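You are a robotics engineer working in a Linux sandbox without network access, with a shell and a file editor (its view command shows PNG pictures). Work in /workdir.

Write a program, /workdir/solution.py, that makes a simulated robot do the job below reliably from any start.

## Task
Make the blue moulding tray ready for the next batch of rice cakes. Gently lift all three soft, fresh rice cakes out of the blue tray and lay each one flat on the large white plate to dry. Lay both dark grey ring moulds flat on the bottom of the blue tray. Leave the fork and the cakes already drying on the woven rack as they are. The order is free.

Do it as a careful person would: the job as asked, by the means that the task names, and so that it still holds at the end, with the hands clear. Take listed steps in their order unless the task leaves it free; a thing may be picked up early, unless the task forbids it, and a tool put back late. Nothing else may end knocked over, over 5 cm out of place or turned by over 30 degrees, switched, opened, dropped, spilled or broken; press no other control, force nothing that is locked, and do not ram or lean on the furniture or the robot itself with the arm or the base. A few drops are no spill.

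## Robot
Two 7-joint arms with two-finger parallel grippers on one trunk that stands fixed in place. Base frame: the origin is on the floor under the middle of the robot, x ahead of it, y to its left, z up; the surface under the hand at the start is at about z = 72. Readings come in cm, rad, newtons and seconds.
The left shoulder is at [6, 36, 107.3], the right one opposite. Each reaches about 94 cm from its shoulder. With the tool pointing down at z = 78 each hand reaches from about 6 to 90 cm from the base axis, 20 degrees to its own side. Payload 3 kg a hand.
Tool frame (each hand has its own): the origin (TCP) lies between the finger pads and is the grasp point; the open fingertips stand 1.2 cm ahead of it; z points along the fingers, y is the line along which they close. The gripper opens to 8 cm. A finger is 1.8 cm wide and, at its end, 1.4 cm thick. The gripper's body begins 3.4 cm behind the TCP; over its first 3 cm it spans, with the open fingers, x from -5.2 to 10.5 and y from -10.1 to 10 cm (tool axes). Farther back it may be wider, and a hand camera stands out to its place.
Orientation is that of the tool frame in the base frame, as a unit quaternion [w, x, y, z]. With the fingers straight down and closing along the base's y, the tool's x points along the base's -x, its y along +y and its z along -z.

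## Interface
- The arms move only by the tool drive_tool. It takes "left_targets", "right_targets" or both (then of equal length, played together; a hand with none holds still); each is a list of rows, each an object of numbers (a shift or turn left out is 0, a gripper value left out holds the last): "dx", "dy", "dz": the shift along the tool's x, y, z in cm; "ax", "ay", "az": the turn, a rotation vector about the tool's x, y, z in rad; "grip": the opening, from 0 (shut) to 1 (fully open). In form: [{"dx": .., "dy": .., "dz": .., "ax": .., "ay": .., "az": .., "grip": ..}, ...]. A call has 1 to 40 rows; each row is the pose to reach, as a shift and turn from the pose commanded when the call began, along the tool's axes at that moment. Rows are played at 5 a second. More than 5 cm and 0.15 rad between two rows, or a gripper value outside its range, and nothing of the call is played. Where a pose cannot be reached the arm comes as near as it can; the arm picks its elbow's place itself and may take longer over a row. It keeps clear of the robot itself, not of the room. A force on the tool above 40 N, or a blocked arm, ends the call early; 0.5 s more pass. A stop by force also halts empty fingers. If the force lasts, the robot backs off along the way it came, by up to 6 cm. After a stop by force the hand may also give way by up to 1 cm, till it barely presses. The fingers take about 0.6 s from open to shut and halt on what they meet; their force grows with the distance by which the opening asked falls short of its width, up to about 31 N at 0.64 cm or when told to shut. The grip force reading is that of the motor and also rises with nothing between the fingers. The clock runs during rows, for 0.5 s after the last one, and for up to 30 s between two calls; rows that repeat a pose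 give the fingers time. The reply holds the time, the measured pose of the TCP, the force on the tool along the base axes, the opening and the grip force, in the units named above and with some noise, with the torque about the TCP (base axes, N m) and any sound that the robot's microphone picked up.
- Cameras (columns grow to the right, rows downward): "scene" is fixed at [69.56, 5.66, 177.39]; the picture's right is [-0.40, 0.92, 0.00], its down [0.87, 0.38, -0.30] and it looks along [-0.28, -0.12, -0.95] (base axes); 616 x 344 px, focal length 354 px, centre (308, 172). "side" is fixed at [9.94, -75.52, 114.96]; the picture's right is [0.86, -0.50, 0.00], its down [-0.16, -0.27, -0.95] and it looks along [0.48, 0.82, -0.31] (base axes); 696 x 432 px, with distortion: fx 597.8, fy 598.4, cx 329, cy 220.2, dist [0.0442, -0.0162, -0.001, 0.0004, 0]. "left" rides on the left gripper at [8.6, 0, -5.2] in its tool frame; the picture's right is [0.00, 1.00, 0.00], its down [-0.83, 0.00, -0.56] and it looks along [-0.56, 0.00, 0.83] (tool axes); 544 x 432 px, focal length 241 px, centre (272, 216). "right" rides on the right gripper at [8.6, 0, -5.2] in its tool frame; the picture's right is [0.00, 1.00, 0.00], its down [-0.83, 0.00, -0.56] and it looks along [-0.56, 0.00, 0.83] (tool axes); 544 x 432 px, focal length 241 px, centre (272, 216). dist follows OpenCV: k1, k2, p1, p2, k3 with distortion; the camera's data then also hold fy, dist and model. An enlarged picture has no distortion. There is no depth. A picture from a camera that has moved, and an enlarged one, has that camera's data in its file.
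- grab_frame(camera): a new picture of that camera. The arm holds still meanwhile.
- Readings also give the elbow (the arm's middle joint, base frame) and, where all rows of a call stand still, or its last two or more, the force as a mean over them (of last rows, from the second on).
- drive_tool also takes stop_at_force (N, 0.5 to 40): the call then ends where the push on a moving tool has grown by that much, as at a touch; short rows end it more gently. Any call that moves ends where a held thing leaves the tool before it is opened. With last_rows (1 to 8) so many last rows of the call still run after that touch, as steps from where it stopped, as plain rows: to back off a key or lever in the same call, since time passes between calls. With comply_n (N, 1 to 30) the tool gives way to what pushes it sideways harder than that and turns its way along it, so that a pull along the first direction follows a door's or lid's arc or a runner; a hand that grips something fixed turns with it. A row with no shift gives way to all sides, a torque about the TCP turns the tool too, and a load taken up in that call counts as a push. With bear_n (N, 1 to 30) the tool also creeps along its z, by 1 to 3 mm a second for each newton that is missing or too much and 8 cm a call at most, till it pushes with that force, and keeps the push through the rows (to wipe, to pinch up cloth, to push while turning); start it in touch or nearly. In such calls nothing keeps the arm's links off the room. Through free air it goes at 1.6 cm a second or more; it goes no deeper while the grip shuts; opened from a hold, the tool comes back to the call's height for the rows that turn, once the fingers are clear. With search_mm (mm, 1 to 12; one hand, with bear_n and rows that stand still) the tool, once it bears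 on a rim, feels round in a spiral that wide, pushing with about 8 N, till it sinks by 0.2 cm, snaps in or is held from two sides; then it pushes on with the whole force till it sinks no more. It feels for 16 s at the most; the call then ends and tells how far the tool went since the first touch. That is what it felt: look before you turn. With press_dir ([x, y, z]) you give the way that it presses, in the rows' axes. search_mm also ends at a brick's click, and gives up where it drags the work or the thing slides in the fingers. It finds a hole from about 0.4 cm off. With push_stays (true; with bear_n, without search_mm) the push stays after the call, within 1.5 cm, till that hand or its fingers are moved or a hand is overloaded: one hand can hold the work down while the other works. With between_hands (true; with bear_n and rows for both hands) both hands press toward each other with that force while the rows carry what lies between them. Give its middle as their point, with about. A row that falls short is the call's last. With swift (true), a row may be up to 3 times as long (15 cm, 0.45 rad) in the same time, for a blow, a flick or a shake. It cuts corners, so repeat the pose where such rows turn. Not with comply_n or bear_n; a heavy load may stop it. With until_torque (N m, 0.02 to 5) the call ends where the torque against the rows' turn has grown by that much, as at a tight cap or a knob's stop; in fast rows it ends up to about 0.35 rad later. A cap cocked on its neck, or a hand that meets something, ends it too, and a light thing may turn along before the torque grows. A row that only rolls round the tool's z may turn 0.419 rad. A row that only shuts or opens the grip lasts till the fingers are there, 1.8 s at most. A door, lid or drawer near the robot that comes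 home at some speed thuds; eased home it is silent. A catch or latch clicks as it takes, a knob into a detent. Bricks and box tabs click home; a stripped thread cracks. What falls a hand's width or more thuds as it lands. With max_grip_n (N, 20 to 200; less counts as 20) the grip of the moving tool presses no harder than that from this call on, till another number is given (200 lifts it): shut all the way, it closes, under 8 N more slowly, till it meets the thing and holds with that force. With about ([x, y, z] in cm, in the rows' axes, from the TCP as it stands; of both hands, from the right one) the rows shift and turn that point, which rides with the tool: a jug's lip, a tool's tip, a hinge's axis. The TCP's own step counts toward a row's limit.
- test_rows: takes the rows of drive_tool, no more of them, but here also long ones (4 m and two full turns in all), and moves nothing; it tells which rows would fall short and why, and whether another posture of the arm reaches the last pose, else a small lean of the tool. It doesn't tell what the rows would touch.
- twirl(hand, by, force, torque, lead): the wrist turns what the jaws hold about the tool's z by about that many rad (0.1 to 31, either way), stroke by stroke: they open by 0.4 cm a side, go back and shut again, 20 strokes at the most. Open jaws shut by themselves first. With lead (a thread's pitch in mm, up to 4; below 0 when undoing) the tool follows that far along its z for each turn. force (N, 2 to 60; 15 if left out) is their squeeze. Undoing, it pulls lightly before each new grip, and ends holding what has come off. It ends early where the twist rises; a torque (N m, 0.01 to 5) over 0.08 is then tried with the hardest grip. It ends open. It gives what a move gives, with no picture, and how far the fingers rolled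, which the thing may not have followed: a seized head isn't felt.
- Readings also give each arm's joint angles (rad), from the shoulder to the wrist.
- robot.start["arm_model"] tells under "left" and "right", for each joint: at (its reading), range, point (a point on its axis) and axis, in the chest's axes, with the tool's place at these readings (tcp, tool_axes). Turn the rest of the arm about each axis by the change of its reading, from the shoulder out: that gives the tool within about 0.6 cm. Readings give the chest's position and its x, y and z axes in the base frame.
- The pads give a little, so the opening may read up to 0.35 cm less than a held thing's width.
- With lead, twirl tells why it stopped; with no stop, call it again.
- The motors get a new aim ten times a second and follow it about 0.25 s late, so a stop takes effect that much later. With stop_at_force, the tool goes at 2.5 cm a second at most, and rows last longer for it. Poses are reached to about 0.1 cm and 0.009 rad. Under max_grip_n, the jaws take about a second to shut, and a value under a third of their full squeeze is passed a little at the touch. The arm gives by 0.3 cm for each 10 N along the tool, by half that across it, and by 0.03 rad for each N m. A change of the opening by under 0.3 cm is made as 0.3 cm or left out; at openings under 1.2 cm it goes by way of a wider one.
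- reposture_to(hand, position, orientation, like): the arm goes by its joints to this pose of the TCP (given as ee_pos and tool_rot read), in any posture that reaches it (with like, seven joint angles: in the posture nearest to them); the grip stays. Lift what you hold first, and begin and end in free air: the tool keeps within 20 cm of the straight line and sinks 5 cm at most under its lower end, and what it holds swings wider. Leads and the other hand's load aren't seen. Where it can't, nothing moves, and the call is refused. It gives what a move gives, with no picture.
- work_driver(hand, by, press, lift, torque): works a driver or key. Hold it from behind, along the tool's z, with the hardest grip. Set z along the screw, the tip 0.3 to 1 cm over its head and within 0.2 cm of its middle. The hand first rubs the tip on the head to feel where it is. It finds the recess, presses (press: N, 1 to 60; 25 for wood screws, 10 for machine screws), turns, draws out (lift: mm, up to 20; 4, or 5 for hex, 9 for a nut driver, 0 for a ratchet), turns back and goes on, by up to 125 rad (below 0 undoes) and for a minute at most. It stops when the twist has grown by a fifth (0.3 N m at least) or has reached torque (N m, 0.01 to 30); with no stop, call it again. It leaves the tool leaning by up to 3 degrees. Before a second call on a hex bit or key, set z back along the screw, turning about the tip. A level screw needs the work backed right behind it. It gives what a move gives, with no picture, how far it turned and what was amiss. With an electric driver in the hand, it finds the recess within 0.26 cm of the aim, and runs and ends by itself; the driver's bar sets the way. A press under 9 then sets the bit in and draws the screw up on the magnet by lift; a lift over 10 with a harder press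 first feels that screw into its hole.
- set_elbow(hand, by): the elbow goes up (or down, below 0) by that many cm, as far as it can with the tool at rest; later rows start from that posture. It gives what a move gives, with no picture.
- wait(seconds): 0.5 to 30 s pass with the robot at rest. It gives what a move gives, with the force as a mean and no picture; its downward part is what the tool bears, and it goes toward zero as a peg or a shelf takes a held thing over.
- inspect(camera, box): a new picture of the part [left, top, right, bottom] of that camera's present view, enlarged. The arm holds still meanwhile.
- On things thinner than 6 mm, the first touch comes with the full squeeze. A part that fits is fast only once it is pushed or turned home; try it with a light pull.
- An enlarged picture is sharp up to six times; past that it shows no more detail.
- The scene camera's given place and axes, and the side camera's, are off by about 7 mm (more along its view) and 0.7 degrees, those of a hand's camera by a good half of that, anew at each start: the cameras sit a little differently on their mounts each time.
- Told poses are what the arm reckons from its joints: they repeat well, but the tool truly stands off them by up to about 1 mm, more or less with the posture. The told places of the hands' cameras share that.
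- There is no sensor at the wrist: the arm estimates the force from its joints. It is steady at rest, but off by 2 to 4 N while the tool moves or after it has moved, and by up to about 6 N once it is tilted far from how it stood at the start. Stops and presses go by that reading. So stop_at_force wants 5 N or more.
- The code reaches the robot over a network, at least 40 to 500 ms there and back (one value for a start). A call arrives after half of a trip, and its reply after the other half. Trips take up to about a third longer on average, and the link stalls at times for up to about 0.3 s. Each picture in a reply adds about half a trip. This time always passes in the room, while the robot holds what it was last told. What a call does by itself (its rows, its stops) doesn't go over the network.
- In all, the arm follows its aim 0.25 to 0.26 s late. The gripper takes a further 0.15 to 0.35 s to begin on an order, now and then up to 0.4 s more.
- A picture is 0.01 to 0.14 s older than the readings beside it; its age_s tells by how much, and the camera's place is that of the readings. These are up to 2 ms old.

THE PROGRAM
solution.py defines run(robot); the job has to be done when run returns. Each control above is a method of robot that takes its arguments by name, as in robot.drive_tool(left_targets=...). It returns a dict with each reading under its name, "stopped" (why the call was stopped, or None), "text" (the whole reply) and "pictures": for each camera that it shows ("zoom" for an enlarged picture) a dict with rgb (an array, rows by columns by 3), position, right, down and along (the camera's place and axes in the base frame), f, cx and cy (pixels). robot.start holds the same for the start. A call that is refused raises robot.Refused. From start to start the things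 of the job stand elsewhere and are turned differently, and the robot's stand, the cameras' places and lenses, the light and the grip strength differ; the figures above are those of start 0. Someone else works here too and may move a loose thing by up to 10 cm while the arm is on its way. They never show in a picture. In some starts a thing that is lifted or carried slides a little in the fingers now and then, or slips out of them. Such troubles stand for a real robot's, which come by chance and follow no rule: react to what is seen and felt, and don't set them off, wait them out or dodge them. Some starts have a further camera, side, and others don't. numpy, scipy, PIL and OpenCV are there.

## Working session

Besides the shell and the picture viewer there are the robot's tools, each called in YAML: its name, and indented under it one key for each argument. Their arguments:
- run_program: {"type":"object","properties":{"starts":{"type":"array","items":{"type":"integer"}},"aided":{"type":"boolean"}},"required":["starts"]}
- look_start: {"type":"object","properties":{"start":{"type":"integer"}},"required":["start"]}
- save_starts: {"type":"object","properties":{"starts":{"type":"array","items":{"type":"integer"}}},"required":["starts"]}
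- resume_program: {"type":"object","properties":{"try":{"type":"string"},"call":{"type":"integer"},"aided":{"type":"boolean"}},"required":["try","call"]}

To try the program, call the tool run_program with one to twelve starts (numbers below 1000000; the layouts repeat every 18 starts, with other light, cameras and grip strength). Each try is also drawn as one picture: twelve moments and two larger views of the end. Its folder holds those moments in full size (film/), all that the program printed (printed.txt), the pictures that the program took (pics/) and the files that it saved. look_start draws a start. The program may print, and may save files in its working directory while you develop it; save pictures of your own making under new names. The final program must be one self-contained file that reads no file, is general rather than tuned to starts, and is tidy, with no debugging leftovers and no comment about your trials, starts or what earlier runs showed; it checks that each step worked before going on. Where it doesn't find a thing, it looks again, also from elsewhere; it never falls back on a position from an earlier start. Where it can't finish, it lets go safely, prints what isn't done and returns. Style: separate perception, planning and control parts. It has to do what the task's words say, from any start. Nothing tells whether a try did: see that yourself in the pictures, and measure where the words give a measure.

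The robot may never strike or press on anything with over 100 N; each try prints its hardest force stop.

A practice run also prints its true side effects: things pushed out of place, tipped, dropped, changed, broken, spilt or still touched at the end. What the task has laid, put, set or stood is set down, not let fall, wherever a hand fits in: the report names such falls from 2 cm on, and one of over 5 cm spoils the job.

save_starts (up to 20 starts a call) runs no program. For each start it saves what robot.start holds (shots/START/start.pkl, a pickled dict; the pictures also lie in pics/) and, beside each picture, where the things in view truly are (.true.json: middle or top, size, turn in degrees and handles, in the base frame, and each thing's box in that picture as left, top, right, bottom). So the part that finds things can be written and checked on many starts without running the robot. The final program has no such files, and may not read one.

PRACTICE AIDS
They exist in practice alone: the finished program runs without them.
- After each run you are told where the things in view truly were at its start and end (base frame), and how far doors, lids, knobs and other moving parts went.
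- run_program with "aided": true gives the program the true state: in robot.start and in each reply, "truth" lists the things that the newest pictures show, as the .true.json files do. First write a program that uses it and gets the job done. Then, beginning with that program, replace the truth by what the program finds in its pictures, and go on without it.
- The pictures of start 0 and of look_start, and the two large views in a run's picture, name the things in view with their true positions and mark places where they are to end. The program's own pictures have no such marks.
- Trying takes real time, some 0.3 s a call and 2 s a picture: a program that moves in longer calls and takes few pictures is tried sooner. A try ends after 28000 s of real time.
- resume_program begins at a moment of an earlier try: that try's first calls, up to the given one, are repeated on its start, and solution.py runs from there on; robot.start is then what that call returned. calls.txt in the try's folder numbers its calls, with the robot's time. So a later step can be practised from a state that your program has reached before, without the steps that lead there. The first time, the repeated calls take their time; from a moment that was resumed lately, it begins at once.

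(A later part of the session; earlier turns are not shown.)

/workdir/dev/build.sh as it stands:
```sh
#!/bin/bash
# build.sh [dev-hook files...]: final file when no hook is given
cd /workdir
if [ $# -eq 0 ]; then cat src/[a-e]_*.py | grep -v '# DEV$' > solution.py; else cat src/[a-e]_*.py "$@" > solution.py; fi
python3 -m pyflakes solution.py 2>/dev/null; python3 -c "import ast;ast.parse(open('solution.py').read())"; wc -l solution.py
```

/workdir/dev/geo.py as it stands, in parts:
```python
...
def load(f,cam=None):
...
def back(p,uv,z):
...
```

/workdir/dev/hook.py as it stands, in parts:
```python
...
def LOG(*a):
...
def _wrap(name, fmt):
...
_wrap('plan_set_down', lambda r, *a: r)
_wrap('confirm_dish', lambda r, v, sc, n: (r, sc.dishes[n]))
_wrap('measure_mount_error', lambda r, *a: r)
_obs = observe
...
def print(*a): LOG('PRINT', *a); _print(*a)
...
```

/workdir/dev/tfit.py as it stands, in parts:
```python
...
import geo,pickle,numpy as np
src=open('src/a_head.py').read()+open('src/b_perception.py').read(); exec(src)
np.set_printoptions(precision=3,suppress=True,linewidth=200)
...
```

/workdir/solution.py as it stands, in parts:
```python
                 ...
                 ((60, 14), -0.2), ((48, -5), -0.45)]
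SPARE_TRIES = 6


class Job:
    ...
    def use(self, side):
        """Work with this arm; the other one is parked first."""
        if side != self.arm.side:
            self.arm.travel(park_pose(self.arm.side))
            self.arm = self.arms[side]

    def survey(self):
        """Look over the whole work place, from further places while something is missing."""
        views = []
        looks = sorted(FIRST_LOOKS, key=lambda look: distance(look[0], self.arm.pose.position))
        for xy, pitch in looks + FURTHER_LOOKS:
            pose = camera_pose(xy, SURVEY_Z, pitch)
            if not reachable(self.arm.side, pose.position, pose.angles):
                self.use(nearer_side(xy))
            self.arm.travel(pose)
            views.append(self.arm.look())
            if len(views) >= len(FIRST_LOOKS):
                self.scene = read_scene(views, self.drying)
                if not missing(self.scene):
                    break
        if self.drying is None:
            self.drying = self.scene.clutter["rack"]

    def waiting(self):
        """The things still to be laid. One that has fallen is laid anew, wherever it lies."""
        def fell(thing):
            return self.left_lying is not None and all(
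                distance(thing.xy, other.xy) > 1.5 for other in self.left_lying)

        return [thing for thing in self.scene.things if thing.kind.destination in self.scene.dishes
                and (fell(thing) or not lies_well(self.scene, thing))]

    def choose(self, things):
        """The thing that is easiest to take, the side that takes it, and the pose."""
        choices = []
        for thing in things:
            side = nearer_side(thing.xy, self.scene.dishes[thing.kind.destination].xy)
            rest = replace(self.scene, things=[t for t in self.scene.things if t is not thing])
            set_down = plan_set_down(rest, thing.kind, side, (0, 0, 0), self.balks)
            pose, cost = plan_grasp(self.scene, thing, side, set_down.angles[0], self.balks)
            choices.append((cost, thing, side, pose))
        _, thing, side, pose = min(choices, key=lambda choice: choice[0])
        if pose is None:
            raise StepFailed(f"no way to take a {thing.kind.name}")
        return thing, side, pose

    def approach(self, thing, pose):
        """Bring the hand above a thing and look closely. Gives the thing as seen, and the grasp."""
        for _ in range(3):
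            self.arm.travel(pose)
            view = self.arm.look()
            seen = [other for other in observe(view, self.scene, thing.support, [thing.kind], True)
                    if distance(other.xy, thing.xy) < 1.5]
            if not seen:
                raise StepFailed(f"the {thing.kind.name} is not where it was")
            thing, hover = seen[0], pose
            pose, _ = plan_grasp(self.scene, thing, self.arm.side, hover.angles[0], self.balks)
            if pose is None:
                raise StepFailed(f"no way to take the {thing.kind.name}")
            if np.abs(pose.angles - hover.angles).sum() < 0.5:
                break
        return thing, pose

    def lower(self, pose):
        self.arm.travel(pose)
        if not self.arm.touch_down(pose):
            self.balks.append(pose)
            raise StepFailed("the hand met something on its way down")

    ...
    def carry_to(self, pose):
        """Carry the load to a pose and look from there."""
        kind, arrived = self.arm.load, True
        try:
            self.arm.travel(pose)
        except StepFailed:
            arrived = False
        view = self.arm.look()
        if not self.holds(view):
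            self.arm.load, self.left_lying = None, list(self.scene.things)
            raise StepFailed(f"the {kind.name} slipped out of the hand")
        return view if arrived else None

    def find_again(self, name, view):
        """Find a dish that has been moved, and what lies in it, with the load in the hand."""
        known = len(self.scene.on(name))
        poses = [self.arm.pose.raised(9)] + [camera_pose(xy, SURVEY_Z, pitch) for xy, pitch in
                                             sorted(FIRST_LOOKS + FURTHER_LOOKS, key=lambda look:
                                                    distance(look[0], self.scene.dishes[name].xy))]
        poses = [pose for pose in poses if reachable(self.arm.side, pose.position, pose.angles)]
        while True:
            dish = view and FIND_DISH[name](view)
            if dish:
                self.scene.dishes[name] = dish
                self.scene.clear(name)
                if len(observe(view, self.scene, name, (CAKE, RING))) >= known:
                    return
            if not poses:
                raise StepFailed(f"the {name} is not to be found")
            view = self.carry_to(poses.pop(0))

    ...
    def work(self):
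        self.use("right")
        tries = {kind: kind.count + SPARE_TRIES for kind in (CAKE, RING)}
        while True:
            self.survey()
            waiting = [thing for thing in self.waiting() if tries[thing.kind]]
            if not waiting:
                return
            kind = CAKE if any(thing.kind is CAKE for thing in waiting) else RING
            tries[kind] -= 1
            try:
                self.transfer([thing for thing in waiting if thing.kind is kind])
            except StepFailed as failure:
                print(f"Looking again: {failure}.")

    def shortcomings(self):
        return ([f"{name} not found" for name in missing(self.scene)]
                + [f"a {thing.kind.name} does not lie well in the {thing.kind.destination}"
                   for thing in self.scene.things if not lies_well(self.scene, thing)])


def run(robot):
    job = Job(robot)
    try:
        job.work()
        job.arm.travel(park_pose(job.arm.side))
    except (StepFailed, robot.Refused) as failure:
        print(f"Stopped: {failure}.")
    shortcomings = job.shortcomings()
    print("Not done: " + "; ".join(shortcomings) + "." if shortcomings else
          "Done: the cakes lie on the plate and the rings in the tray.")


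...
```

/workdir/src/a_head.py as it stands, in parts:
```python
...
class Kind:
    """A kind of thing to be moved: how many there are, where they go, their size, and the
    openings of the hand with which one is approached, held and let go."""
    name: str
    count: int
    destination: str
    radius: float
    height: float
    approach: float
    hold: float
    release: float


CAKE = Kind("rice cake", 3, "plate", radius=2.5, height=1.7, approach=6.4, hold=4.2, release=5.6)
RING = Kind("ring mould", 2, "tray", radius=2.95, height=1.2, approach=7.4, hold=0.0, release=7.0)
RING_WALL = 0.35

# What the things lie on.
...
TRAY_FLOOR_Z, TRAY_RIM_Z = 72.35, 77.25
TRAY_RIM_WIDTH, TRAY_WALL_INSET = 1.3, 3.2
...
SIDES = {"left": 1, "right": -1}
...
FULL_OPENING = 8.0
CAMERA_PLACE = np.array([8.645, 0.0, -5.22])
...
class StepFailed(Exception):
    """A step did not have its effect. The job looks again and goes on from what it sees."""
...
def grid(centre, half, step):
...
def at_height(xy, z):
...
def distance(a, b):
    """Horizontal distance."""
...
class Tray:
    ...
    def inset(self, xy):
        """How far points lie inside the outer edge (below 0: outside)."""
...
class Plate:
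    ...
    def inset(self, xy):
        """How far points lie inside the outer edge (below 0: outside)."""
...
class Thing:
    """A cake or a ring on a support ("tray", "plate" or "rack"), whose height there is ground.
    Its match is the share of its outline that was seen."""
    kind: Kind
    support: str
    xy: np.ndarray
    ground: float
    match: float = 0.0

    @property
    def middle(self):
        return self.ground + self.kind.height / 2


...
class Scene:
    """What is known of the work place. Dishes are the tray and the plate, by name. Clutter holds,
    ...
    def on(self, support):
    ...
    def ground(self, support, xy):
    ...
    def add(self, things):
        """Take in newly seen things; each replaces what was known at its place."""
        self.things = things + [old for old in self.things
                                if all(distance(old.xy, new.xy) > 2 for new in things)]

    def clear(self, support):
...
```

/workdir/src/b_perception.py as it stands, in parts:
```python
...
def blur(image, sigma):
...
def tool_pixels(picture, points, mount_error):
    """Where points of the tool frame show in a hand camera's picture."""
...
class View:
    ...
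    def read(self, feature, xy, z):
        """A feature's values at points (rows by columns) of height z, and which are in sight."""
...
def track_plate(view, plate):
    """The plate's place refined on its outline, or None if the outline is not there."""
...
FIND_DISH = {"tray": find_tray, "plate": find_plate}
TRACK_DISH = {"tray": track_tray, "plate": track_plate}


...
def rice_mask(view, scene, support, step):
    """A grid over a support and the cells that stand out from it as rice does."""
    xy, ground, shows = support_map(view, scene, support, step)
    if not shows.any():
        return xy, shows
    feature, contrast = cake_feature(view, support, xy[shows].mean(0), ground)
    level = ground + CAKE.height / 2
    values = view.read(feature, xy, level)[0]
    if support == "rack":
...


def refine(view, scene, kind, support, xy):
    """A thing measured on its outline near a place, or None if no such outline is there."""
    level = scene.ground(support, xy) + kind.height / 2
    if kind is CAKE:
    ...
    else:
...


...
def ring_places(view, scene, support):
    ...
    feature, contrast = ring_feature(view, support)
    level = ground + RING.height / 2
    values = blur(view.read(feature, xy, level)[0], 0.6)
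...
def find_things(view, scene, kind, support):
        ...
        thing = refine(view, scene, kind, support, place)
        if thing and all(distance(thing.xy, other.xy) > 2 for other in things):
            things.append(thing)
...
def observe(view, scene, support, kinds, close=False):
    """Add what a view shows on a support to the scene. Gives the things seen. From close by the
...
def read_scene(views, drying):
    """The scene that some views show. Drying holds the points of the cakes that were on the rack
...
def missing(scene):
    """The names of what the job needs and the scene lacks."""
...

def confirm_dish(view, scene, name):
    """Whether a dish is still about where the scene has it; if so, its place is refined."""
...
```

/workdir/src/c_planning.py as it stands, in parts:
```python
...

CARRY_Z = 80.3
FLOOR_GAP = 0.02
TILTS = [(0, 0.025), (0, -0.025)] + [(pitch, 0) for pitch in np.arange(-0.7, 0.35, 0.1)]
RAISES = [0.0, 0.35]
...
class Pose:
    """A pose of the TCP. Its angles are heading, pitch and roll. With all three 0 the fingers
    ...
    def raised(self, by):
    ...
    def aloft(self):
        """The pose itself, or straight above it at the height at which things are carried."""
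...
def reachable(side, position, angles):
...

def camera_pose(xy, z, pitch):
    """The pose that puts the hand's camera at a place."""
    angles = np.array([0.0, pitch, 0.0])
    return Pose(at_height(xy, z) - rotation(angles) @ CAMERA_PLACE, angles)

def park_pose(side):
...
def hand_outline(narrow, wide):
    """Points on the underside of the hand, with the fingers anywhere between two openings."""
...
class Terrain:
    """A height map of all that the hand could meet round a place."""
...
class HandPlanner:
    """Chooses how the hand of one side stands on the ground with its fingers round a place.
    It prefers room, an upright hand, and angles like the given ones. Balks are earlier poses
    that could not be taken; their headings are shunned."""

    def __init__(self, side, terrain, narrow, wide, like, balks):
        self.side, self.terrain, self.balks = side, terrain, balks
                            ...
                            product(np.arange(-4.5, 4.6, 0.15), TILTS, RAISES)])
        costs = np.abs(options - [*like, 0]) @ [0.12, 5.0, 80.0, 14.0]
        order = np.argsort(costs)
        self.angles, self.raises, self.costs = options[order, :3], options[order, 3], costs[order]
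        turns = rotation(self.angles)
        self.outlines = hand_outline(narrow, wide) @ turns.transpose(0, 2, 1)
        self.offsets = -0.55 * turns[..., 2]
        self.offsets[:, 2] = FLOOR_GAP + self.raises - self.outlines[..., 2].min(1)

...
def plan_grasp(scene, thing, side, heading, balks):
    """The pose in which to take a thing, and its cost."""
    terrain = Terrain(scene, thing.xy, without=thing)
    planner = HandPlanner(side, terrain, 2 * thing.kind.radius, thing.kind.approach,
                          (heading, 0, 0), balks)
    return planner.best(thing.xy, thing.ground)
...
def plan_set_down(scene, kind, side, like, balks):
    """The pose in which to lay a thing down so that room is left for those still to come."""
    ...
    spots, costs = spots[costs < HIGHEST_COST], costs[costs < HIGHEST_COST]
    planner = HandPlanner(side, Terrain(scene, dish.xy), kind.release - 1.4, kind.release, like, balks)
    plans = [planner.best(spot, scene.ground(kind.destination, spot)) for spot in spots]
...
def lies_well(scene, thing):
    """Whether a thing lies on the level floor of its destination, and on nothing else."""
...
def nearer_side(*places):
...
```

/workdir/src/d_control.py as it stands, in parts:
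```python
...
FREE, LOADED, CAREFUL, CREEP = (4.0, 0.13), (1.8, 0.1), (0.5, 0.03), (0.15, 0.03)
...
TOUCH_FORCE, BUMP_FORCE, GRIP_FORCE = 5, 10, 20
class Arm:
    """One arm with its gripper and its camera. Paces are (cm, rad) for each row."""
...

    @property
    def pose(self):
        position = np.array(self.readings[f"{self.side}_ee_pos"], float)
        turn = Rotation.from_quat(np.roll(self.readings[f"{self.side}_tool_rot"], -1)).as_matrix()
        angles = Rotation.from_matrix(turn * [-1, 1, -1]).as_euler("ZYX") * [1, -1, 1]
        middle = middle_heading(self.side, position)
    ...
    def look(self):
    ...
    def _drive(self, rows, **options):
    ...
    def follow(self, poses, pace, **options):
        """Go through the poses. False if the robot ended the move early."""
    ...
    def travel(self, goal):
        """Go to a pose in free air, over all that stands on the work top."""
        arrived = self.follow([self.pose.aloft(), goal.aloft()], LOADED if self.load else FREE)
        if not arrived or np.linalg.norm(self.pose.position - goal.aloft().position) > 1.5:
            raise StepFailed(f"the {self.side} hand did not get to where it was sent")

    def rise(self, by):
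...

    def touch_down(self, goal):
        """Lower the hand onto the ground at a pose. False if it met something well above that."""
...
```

View /workdir/dev/m.png

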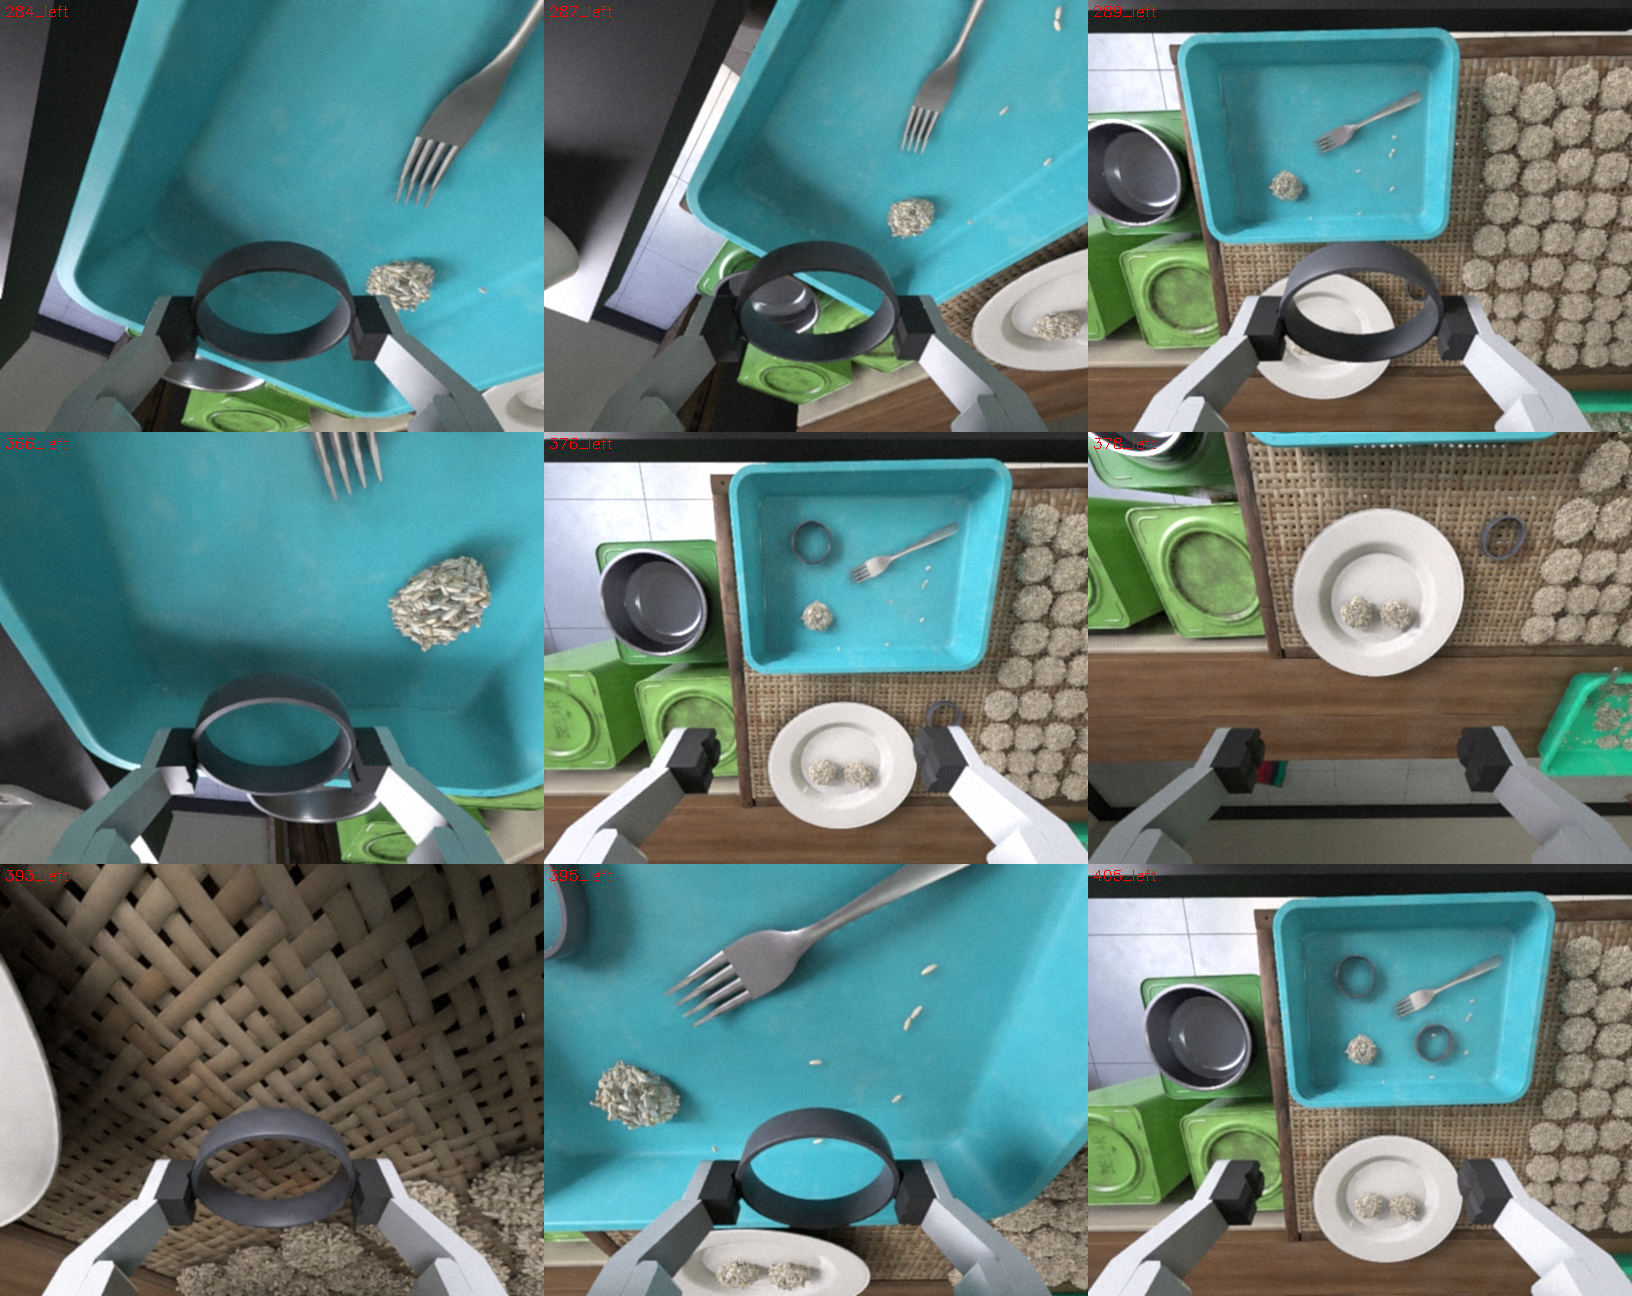

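```bash
cd /workdir && cp -r src src_v1 && python3 - <<'E'
import re
def sub(path, old, new, count=1):
    s = open(path).read()
    assert s.count(old) >= 1, (path, old)
    open(path, 'w').write(s.replace(old, new, count))

A, B, C, D = 'src/a_head.py', 'src/b_perception.py', 'src/c_planning.py', 'src/d_control.py'
sub(A, '''    """A kind of thing to be moved: how many there are, where they go, their size, and the
    openings of the hand with which one is approached, held and let go."""
    name: str
    count: int
    destination: str
    radius: float
    height: float
    approach: float
    hold: float
    release: float


CAKE = Kind("rice cake", 3, "plate", radius=2.5, height=1.7, approach=6.4, hold=4.2, release=5.6)
RING = Kind("ring mould", 2, "tray", radius=2.95, height=1.2, approach=7.4, hold=0.0, release=7.0)
RING_WALL = 0.35
''', '''    """A kind of thing to be moved. Its outline shows at the height of its waist. Approach and
    release are openings of the hand; gap is the room left under the fingers as they let go."""
    name: str
    count: int
    destination: str
    radius: float
    height: float
    waist: float
    approach: float
    release: float
    gap: float


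CAKE = Kind("rice cake", 3, "plate", radius=2.5, height=1.7, waist=0.65,
            approach=6.4, release=5.6, gap=0.5)
RING = Kind("ring mould", 2, "tray", radius=2.95, height=1.2, waist=0.6,
            approach=7.4, release=7.0, gap=0.2)
RING_WALL = 0.35
# A cake is too soft to be felt, so it is held by a set opening that only just carries it.
CAKE_HOLD = 4.1
''')
sub(A, '''
    @property
    def middle(self):
        return self.ground + self.kind.height / 2
''', '')
sub(B, "level = ground + CAKE.height / 2", "level = ground + CAKE.waist")
sub(B, "level = scene.ground(support, xy) + kind.height / 2", "level = scene.ground(support, xy) + kind.waist")
sub(B, "level = ground + RING.height / 2", "level = ground + RING.waist")
s = open(B).read()
s = s[:s.index('def confirm_dish')] + '''def tray_stays(view, tray):
    """Whether, seen from close by, the blue ends where the tray's edge should be."""
    step = 0.5
    xy = grid(view.position, 22, step)
    blue, seen = view.read(view.blue, xy, TRAY_RIM_Z)
    slant = view.slant(xy, TRAY_RIM_Z)
    margin = 0.7 + 0.4 * np.linalg.norm(slant, axis=-1)
    at_rim, at_floor = tray.inset(xy), tray.inset(xy + slant * (TRAY_RIM_Z - TRAY_FLOOR_Z))
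    lacking = (at_rim > margin) & (at_floor < TRAY_WALL_INSET) & (blue < 0.15)
    excess = (at_rim < -margin) & (at_floor < 0) & (blue > 0.3)
    LOG("tray_stays", (seen & lacking).sum() * step ** 2, (seen & excess).sum() * step ** 2)  # DEV
    return (seen & (lacking | excess)).sum() * step ** 2 < 8


def plate_stays(view, plate):
    """Whether, seen from close by, the plate's outline is about where it should be."""
    seen = track_plate(view, plate)
    return seen is not None and distance(seen.xy, plate.xy) < 1.4


DISH_STAYS = {"tray": tray_stays, "plate": plate_stays}


def held_patch(view, rows, columns):
    """The part of a view round the top of a cake between the fingers."""
    column, row = tool_pixels(view.picture, np.array([0.4, 0, 0.1]), view.mount_error).astype(int)
    return blur(view.light, 1.0)[row - rows:row + rows, column - columns:column + columns]


def shows_rice(view):
    """Whether grains of rice are seen between the fingers."""
    patch = held_patch(view, 20, 30)
    LOG("grain", round(float(np.median(np.abs(patch - blur(patch, 5)))), 4))  # DEV
    return np.median(np.abs(patch - blur(patch, 5))) > 0.015


def cake_slide(before, after):
    """How far the pattern of grains between the fingers has slid from one view to the next."""
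    likeness = cv2.matchTemplate(held_patch(after, 50, 45), held_patch(before, 20, 30),
                                 cv2.TM_CCOEFF_NORMED)
    shift = np.unravel_index(likeness.argmax(), likeness.shape) - np.array(likeness.shape) // 2
    pixels_per_cm = before.picture["f"] * CAMERA_PLACE[0] / (CAMERA_PLACE @ CAMERA_PLACE)
    LOG("NCC", round(float(likeness.max()), 2), shift)  # DEV
    return np.linalg.norm(shift) / pixels_per_cm


'''
s = s.replace('TRACK_DISH = {"tray": track_tray, "plate": track_plate}\n', '')
open(B, 'w').write(s)

sub(C, "CARRY_Z = 80.3\nFLOOR_GAP = 0.02\n", "CARRY_Z = 80.8\n")
sub(C, '''    """Chooses how the hand of one side stands on the ground with its fingers round a place.
    It prefers room, an upright hand, and angles like the given ones. Balks are earlier poses
    that could not be taken; their headings are shunned."""

    def __init__(self, side, terrain, narrow, wide, like, balks):''', '''    """Chooses how the hand of one side stands with its fingers round a place, a gap above the
    ground. It prefers room, and angles like the given ones. Balks are earlier poses that could
    not be taken; their headings are shunned."""

    def __init__(self, side, terrain, openings, gap, like, balks):''')
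sub(C, '''        costs = np.abs(options - [*like, 0]) @ [0.12, 5.0, 80.0, 14.0]
''', '''        changes = np.abs(options - [*like, 0])
        costs = changes @ [0.12, 5.0, 120.0, 18.0] + 2.0 * (changes[:, 1] > 0.05)
''')
sub(C, "hand_outline(narrow, wide) @", "hand_outline(*openings) @")
sub(C, "FLOOR_GAP + self.raises", "gap + 0.02 + self.raises")
sub(C, '''HandPlanner(side, terrain, 2 * thing.kind.radius, thing.kind.approach,
                          (heading, 0, 0), balks)''', '''HandPlanner(side, terrain, (2 * thing.kind.radius, thing.kind.approach), 0,
                          (heading, 0, 0), balks)''')
sub(C, '''HandPlanner(side, Terrain(scene, dish.xy), kind.release - 1.4, kind.release, like, balks)''',
'''HandPlanner(side, Terrain(scene, dish.xy), (kind.release - 1.4, kind.release),
                          kind.gap, like, balks)''')

s = open(D).read()
s = s[:s.index('    def touch_down')] + '''    def descend(self, goal, beyond, tolerance):
        """Lower the hand to a pose, or by so much beyond it, unless it touches something first.
        False if that happened more than the tolerance above the pose."""
        self.follow([goal.raised(tolerance + 0.6)], CAREFUL, stop_at_force=BUMP_FORCE)
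        for _ in range(2):
            self.follow([goal.raised(-beyond)], CREEP, stop_at_force=TOUCH_FORCE)
            if self.pose.position[2] < goal.position[2] + tolerance:
                return True
        return False

    def set_opening(self, width, **options):
        for _ in range(2):
            self._drive([{"grip": width / FULL_OPENING}], **options)
            if width == 0 or abs(self.opening - width) < 0.2:
                return


'''
open(D, 'w').write(s)
E
cat > src/e_job.py <<'E'
# ----------------------------------------------------------------------------------- job

SURVEY_Z = 112.0
FIRST_LOOKS = [((55, -3), -0.1), ((35, -5), -0.35)]
FURTHER_LOOKS = [((62, -14), -0.1), ((35, 7), -0.35), ((35, -17), -0.35), ((26, -5), -0.45),
                 ((60, 14), -0.2), ((48, -5), -0.45)]
SPARE_TRIES = 6


class Job:
    def __init__(self, robot):
        self.arms = {side: Arm(robot, side) for side in SIDES}
        self.arm = self.arms["left"]
        self.scene = Scene()
        self.drying = None
        self.balks = []
        self.before_loss = None
        self.fallen = []

    def park(self):
        self.arm.travel(park_pose(self.arm.side))

    def use(self, side):
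        """Work with this arm; the other one is parked first."""
        if side != self.arm.side:
            self.park()
            self.arm = self.arms[side]

    def survey(self):
        """Look over the whole work place, from further places while something is missing."""
        views = []
        looks = sorted(FIRST_LOOKS, key=lambda look: distance(look[0], self.arm.pose.position))
        for xy, pitch in looks + FURTHER_LOOKS:
            pose = camera_pose(xy, SURVEY_Z, pitch)
            if not reachable(self.arm.side, pose.position, pose.angles):
                self.use(nearer_side(xy))
            self.arm.travel(pose)
            views.append(self.arm.look())
            if len(views) >= len(FIRST_LOOKS):
                self.scene = read_scene(views, self.drying)
                if not missing(self.scene):
                    break
        if self.drying is None:
            self.drying = self.scene.clutter["rack"]
        if self.before_loss is not None:
            self.fallen += [thing for thing in self.scene.things if not thing.among(self.before_loss)]
            self.before_loss = None

    def waiting(self):
        """The things still to be laid. One that has fallen is laid anew, wherever it lies."""
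        return [thing for thing in self.scene.things if thing.kind.destination in self.scene.dishes
                and (thing.among(self.fallen) or not lies_well(self.scene, thing))]

    def choose(self, things):
        """The thing that is easiest to take, the side that takes it, and the pose."""
        choices = []
        for thing in things:
            side = nearer_side(thing.xy, self.scene.dishes[thing.kind.destination].xy)
            rest = replace(self.scene, things=[t for t in self.scene.things if t is not thing])
            set_down = plan_set_down(rest, thing.kind, side, (0, 0, 0), self.balks)
            pose, cost = plan_grasp(self.scene, thing, side, set_down.angles[0], self.balks)
            choices.append((cost, thing, side, pose))
        _, thing, side, pose = min(choices, key=lambda choice: choice[0])
        if pose is None:
            raise StepFailed(f"no way to take a {thing.kind.name}")
        return thing, side, pose

    def look_for(self, thing):
        """The thing as it is seen from where the hand is, or None."""
        seen = observe(self.arm.look(), self.scene, thing.support, [thing.kind], close=True)
        return next((other for other in seen if other.among([thing])), None)

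    def approach(self, thing, pose):
        """Bring the hand above a thing and look closely. Gives the thing as seen, and the grasp."""
        name = thing.kind.name
        for _ in range(3):
            self.go_above(pose)
            thing, hover = self.look_for(thing), pose
            if thing is None:
                raise StepFailed(f"the {name} is not where it was")
            pose, _ = plan_grasp(self.scene, thing, self.arm.side, hover.angles[0], self.balks)
            if pose is None:
                raise StepFailed(f"no way to take the {name}")
            if np.abs(pose.angles - hover.angles).sum() < 0.5:
                break
        return thing, pose

    def go_above(self, pose):
        if not self.arm.travel(pose):
            self.balks.append(pose)
            raise StepFailed(f"the {self.arm.side} hand did not get to where it was sent")

    def lower(self, pose, beyond, tolerance):
        self.go_above(pose)
        if not self.arm.descend(pose, beyond, tolerance):
            self.balks.append(pose)
            raise StepFailed("the hand met something on its way down")

    def lift_cake(self):
        """Close on a cake and raise it a little. Whether it comes along."""
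        arm = self.arm
        arm.set_opening(CAKE_HOLD)
        arm.rise(1.2)
        before = arm.look()
        arm.rise(0.7)
        after = arm.look()
        return shows_rice(after) and cake_slide(before, after) < 0.45

    def lift_ring(self):
        """Close on a ring and raise it a little. Whether it comes along."""
        arm = self.arm
        arm.rise(RING.gap)
        arm.set_opening(0, max_grip_n=GRIP_FORCE)
        arm.rise(1.5)
        return arm.opening > 2 * RING.radius - 0.8

    def take(self, thing, pose):
        """Grip a thing with the fingertips on the ground beside it."""
        self.arm.set_opening(thing.kind.approach)
        self.lower(pose, beyond=0.7, tolerance=0.6)
        ground_pose = self.arm.pose
        self.scene.things.remove(thing)
        self.arm.load = thing.kind
        if not (self.lift_cake() if thing.kind is CAKE else self.lift_ring()):
            self.arm.follow([ground_pose.raised(0.2)], CREEP, stop_at_force=TOUCH_FORCE)
            self.balks.append(pose)
            raise StepFailed(f"the {thing.kind.name} did not come up with the hand")
        self.fallen = [other for other in self.fallen if not other.among([thing])]

    def carry_to(self, pose):
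        """Carry the load to a pose and look from there; None if the hand did not get there."""
        arm, kind = self.arm, self.arm.load
        arrived = arm.travel(pose)
        view = arm.look()
        if not (shows_rice(view) if kind is CAKE else arm.opening > RING.radius):
            arm.load = None
            raise StepFailed(f"the {kind.name} slipped out of the hand")
        return view if arrived else None

    def find_again(self, name):
        """Look for a dish, and what lies in it, with the load in the hand. Whether it has moved."""
        known, count = self.scene.dishes[name], len(self.scene.on(name))
        looks = sorted(FIRST_LOOKS + FURTHER_LOOKS,
                       key=lambda look: distance(look[0], known.xy - [LOOK_AHEAD[name], 0]))
        for pose in [camera_pose(xy, SURVEY_Z, pitch) for xy, pitch in looks]:
            view = reachable(self.arm.side, pose.position, pose.angles) and self.carry_to(pose)
            dish = view and FIND_DISH[name](view)
            if dish:
                self.scene.dishes[name] = dish
                self.scene.clear(name)
                if len(observe(view, self.scene, name, (CAKE, RING))) >= count:
                    return distance(dish.xy, known.xy) > 1
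        raise StepFailed(f"the {name} is not to be found")

    def bring_down(self, like):
        """Carry the load to its destination, look there, and lower it to the floor."""
        kind, name, sure = self.arm.load, self.arm.load.destination, False
        for _ in range(6):
            hover = plan_set_down(self.scene, kind, self.arm.side, like, self.balks)
            view = self.carry_to(hover)
            if view is None:
                self.balks.append(hover)
            elif sure or DISH_STAYS[name](view, self.scene.dishes[name]):
                observe(view, self.scene, name, [kind])
                like = (hover.angles[0], *like[1:])
                pose = plan_set_down(self.scene, kind, self.arm.side, like, self.balks)
                self.lower(pose, *((0, 0.6) if kind is CAKE else (0.9, 1.2)))
                return
            else:
                sure = not self.find_again(name)
        raise StepFailed(f"the {kind.name} could not be brought to the {name}")

    def let_go(self):
        """Open the hand where it is, and raise it."""
        arm = self.arm
        if arm.load:
            arm.set_opening(arm.load.release)
            arm.load = None
        arm.follow([arm.pose.raised(2.5)], CAREFUL)
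        arm.follow([arm.pose.aloft()], LOADED)
        arm.set_opening(FULL_OPENING)

    def transfer(self, things):
        """Move one of these things to its destination. If that fails, it is put back."""
        thing, side, pose = self.choose(things)
        self.use(side)
        thing, pose = self.approach(thing, pose)
        kind, arm = thing.kind, self.arm
        try:
            self.take(thing, pose)
            self.before_loss = list(self.scene.things)
            try:
                self.bring_down(pose.angles)
            except StepFailed:
                if arm.load:
                    arm.travel(pose)
                    arm.descend(pose, 0.7, 0.6)
                raise
        finally:
            self.let_go()
        if not self.look_for(replace(thing, support=kind.destination, xy=arm.pose.position[:2])):
            raise StepFailed(f"the {kind.name} is not where it was laid")
        self.before_loss = None

    def work(self):
        self.use("right")
        tries = {kind: kind.count + SPARE_TRIES for kind in (CAKE, RING)}
        while True:
            self.survey()
            waiting = [thing for thing in self.waiting() if tries[thing.kind]]
            if not waiting:
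                return
            kind = CAKE if any(thing.kind is CAKE for thing in waiting) else RING
            tries[kind] -= 1
            try:
                self.transfer([thing for thing in waiting if thing.kind is kind])
            except StepFailed as failure:
                print(f"Looking again: {failure}.")

    def shortcomings(self):
        return ([f"{name} not found" for name in missing(self.scene)]
                + [f"a {thing.kind.name} does not lie well in the {thing.kind.destination}"
                   for thing in self.scene.things if not lies_well(self.scene, thing)])


def run(robot):
    job = Job(robot)
    for step in (job.work, job.park):
        try:
            step()
        except robot.Refused as refusal:
            print(f"Stopped: {refusal}.")
    shortcomings = job.shortcomings()
    print("Not done: " + "; ".join(shortcomings) + "." if shortcomings else
          "Done: the cakes lie on the plate and the rings in the tray.")
E
python3 - <<'E'
def sub(path, old, new, count=1):
    s = open(path).read()
    assert s.count(old) >= 1, (path, old)
    open(path, 'w').write(s.replace(old, new, count))
sub('/workdir/src/d_control.py', '''        """Go to a pose in free air, over all that stands on the work top."""
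        arrived = self.follow([self.pose.aloft(), goal.aloft()], LOADED if self.load else FREE)
        if not arrived or np.linalg.norm(self.pose.position - goal.aloft().position) > 1.5:
            raise StepFailed(f"the {self.side} hand did not get to where it was sent")
''', '''        """Go to a pose in free air, over all that stands on the work top. Whether it got there."""
        return (self.follow([self.pose.aloft(), goal.aloft()], LOADED if self.load else FREE)
                and np.linalg.norm(self.pose.position - goal.aloft().position) < 1.0)
''')
sub('/workdir/src/a_head.py', '''    match: float = 0.0
''', '''    match: float = 0.0

    def among(self, things):
        """Whether one of these things lies at the same place."""
        return any(distance(self.xy, other.xy) < 2 for other in things)
''')
sub('/workdir/src/a_head.py', '''        self.things = things + [old for old in self.things
                                if all(distance(old.xy, new.xy) > 2 for new in things)]''', '''        self.things = things + [old for old in self.things if not old.among(things)]''')
sub('/workdir/src/b_perception.py', "if thing and all(distance(thing.xy, other.xy) > 2 for other in things):", "if thing and not thing.among(things):")
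sub('/workdir/src/e_job.py', "SPARE_TRIES = 6\n", "LOOK_AHEAD = {\"tray\": 0.0, \"plate\": 15.0}\nSPARE_TRIES = 6\n")
sub('/workdir/dev/hook.py', "_wrap('confirm_dish', lambda r, v, sc, n: (r, sc.dishes[n]))\n", "_wrap('plate_stays', lambda r, v, p: (r, p, track_plate(v, p)))\nDISH_STAYS['plate'] = plate_stays\n")
E
tail -5 src/b_perception.py; dev/build.sh dev/hook.py
```

```text
    pixels_per_cm = before.picture["f"] * CAMERA_PLACE[0] / (CAMERA_PLACE @ CAMERA_PLACE)
    LOG("NCC", round(float(likeness.max()), 2), shift)  # DEV
    return np.linalg.norm(shift) / pixels_per_cm


1183 solution.py
```

```bash
cd /workdir && python3 - <<'E'
def sub(path, old, new, count=1):
    s = open(path).read()
    assert s.count(old) >= 1, (path, old)
    open(path, 'w').write(s.replace(old, new, count))
sub('/workdir/src/e_job.py', "for pose in [camera_pose(xy, SURVEY_Z, pitch) for xy, pitch in looks]:", "for pose in [self.arm.pose.raised(12)] + [camera_pose(*look) for look in looks]:")
sub('/workdir/src/e_job.py', "pose = camera_pose(xy, SURVEY_Z, pitch)", "pose = camera_pose(xy, pitch)")
sub('/workdir/src/e_job.py', "SURVEY_Z = 112.0\n", "")
sub('/workdir/src/c_planning.py', "CARRY_Z = 80.8\n", "CARRY_Z, SURVEY_Z = 80.8, 112.0\n")
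sub('/workdir/src/c_planning.py', '''def camera_pose(xy, z, pitch):
    """The pose that puts the hand's camera at a place."""''', '''def camera_pose(xy, pitch):
    """The pose that puts the hand's camera high above a place."""''')
sub('/workdir/src/c_planning.py', "Pose(at_height(xy, z) - rotation", "Pose(at_height(xy, SURVEY_Z) - rotation")
E
dev/build.sh dev/hook.py
cat > dev/sum.py <<'E'
import sys,glob,re
for d in sorted(glob.glob(f'runs/{sys.argv[1]}_start*'), key=lambda s:int(s.split('start')[1])):
    L=open(d+'/log.txt').read().split('\n'); print('==',d,'layout',int(d.split('start')[1])%18)
    out=[]; 
    for i,l in enumerate(L):
        if l.startswith('PRINT') or 'Error' in l: out.append('\n   '+l[:160]+'\n  ')
        elif l.startswith('NCC'): out.append(l)
        elif l.startswith('grain'): out.append('g'+l[6:])
        elif l.startswith('tray_stays'): out.append('T'+l[10:])
        elif 'plate_stays' in l: out.append('P'+('1' if 'True' in l[:30] else '0'))
        elif '40 N' in l: out.append('SPIKE@'+l.split()[0])
        elif 'stopped' in l and 'changed by as much' not in l: out.append('STOP@'+l.split()[0]+l[l.index('stopped'):][:90])
        elif "'stop_at_force': 5" in l:
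            m=re.search(r"\} \[(.*?)\] \[(.*?)\]",l); p=m.group(1).split(','); a=[float(x) for x in m.group(2).split()]
            out.append('| z%s%s'%(p[2].strip(), ' a%s'%a[1:] if max(map(abs,a[1:]))>0.02 else '')+('t' if 'stopped' in l else ''))
    print('  ',' '.join(out))
E
```

```text
1182 solution.py
```

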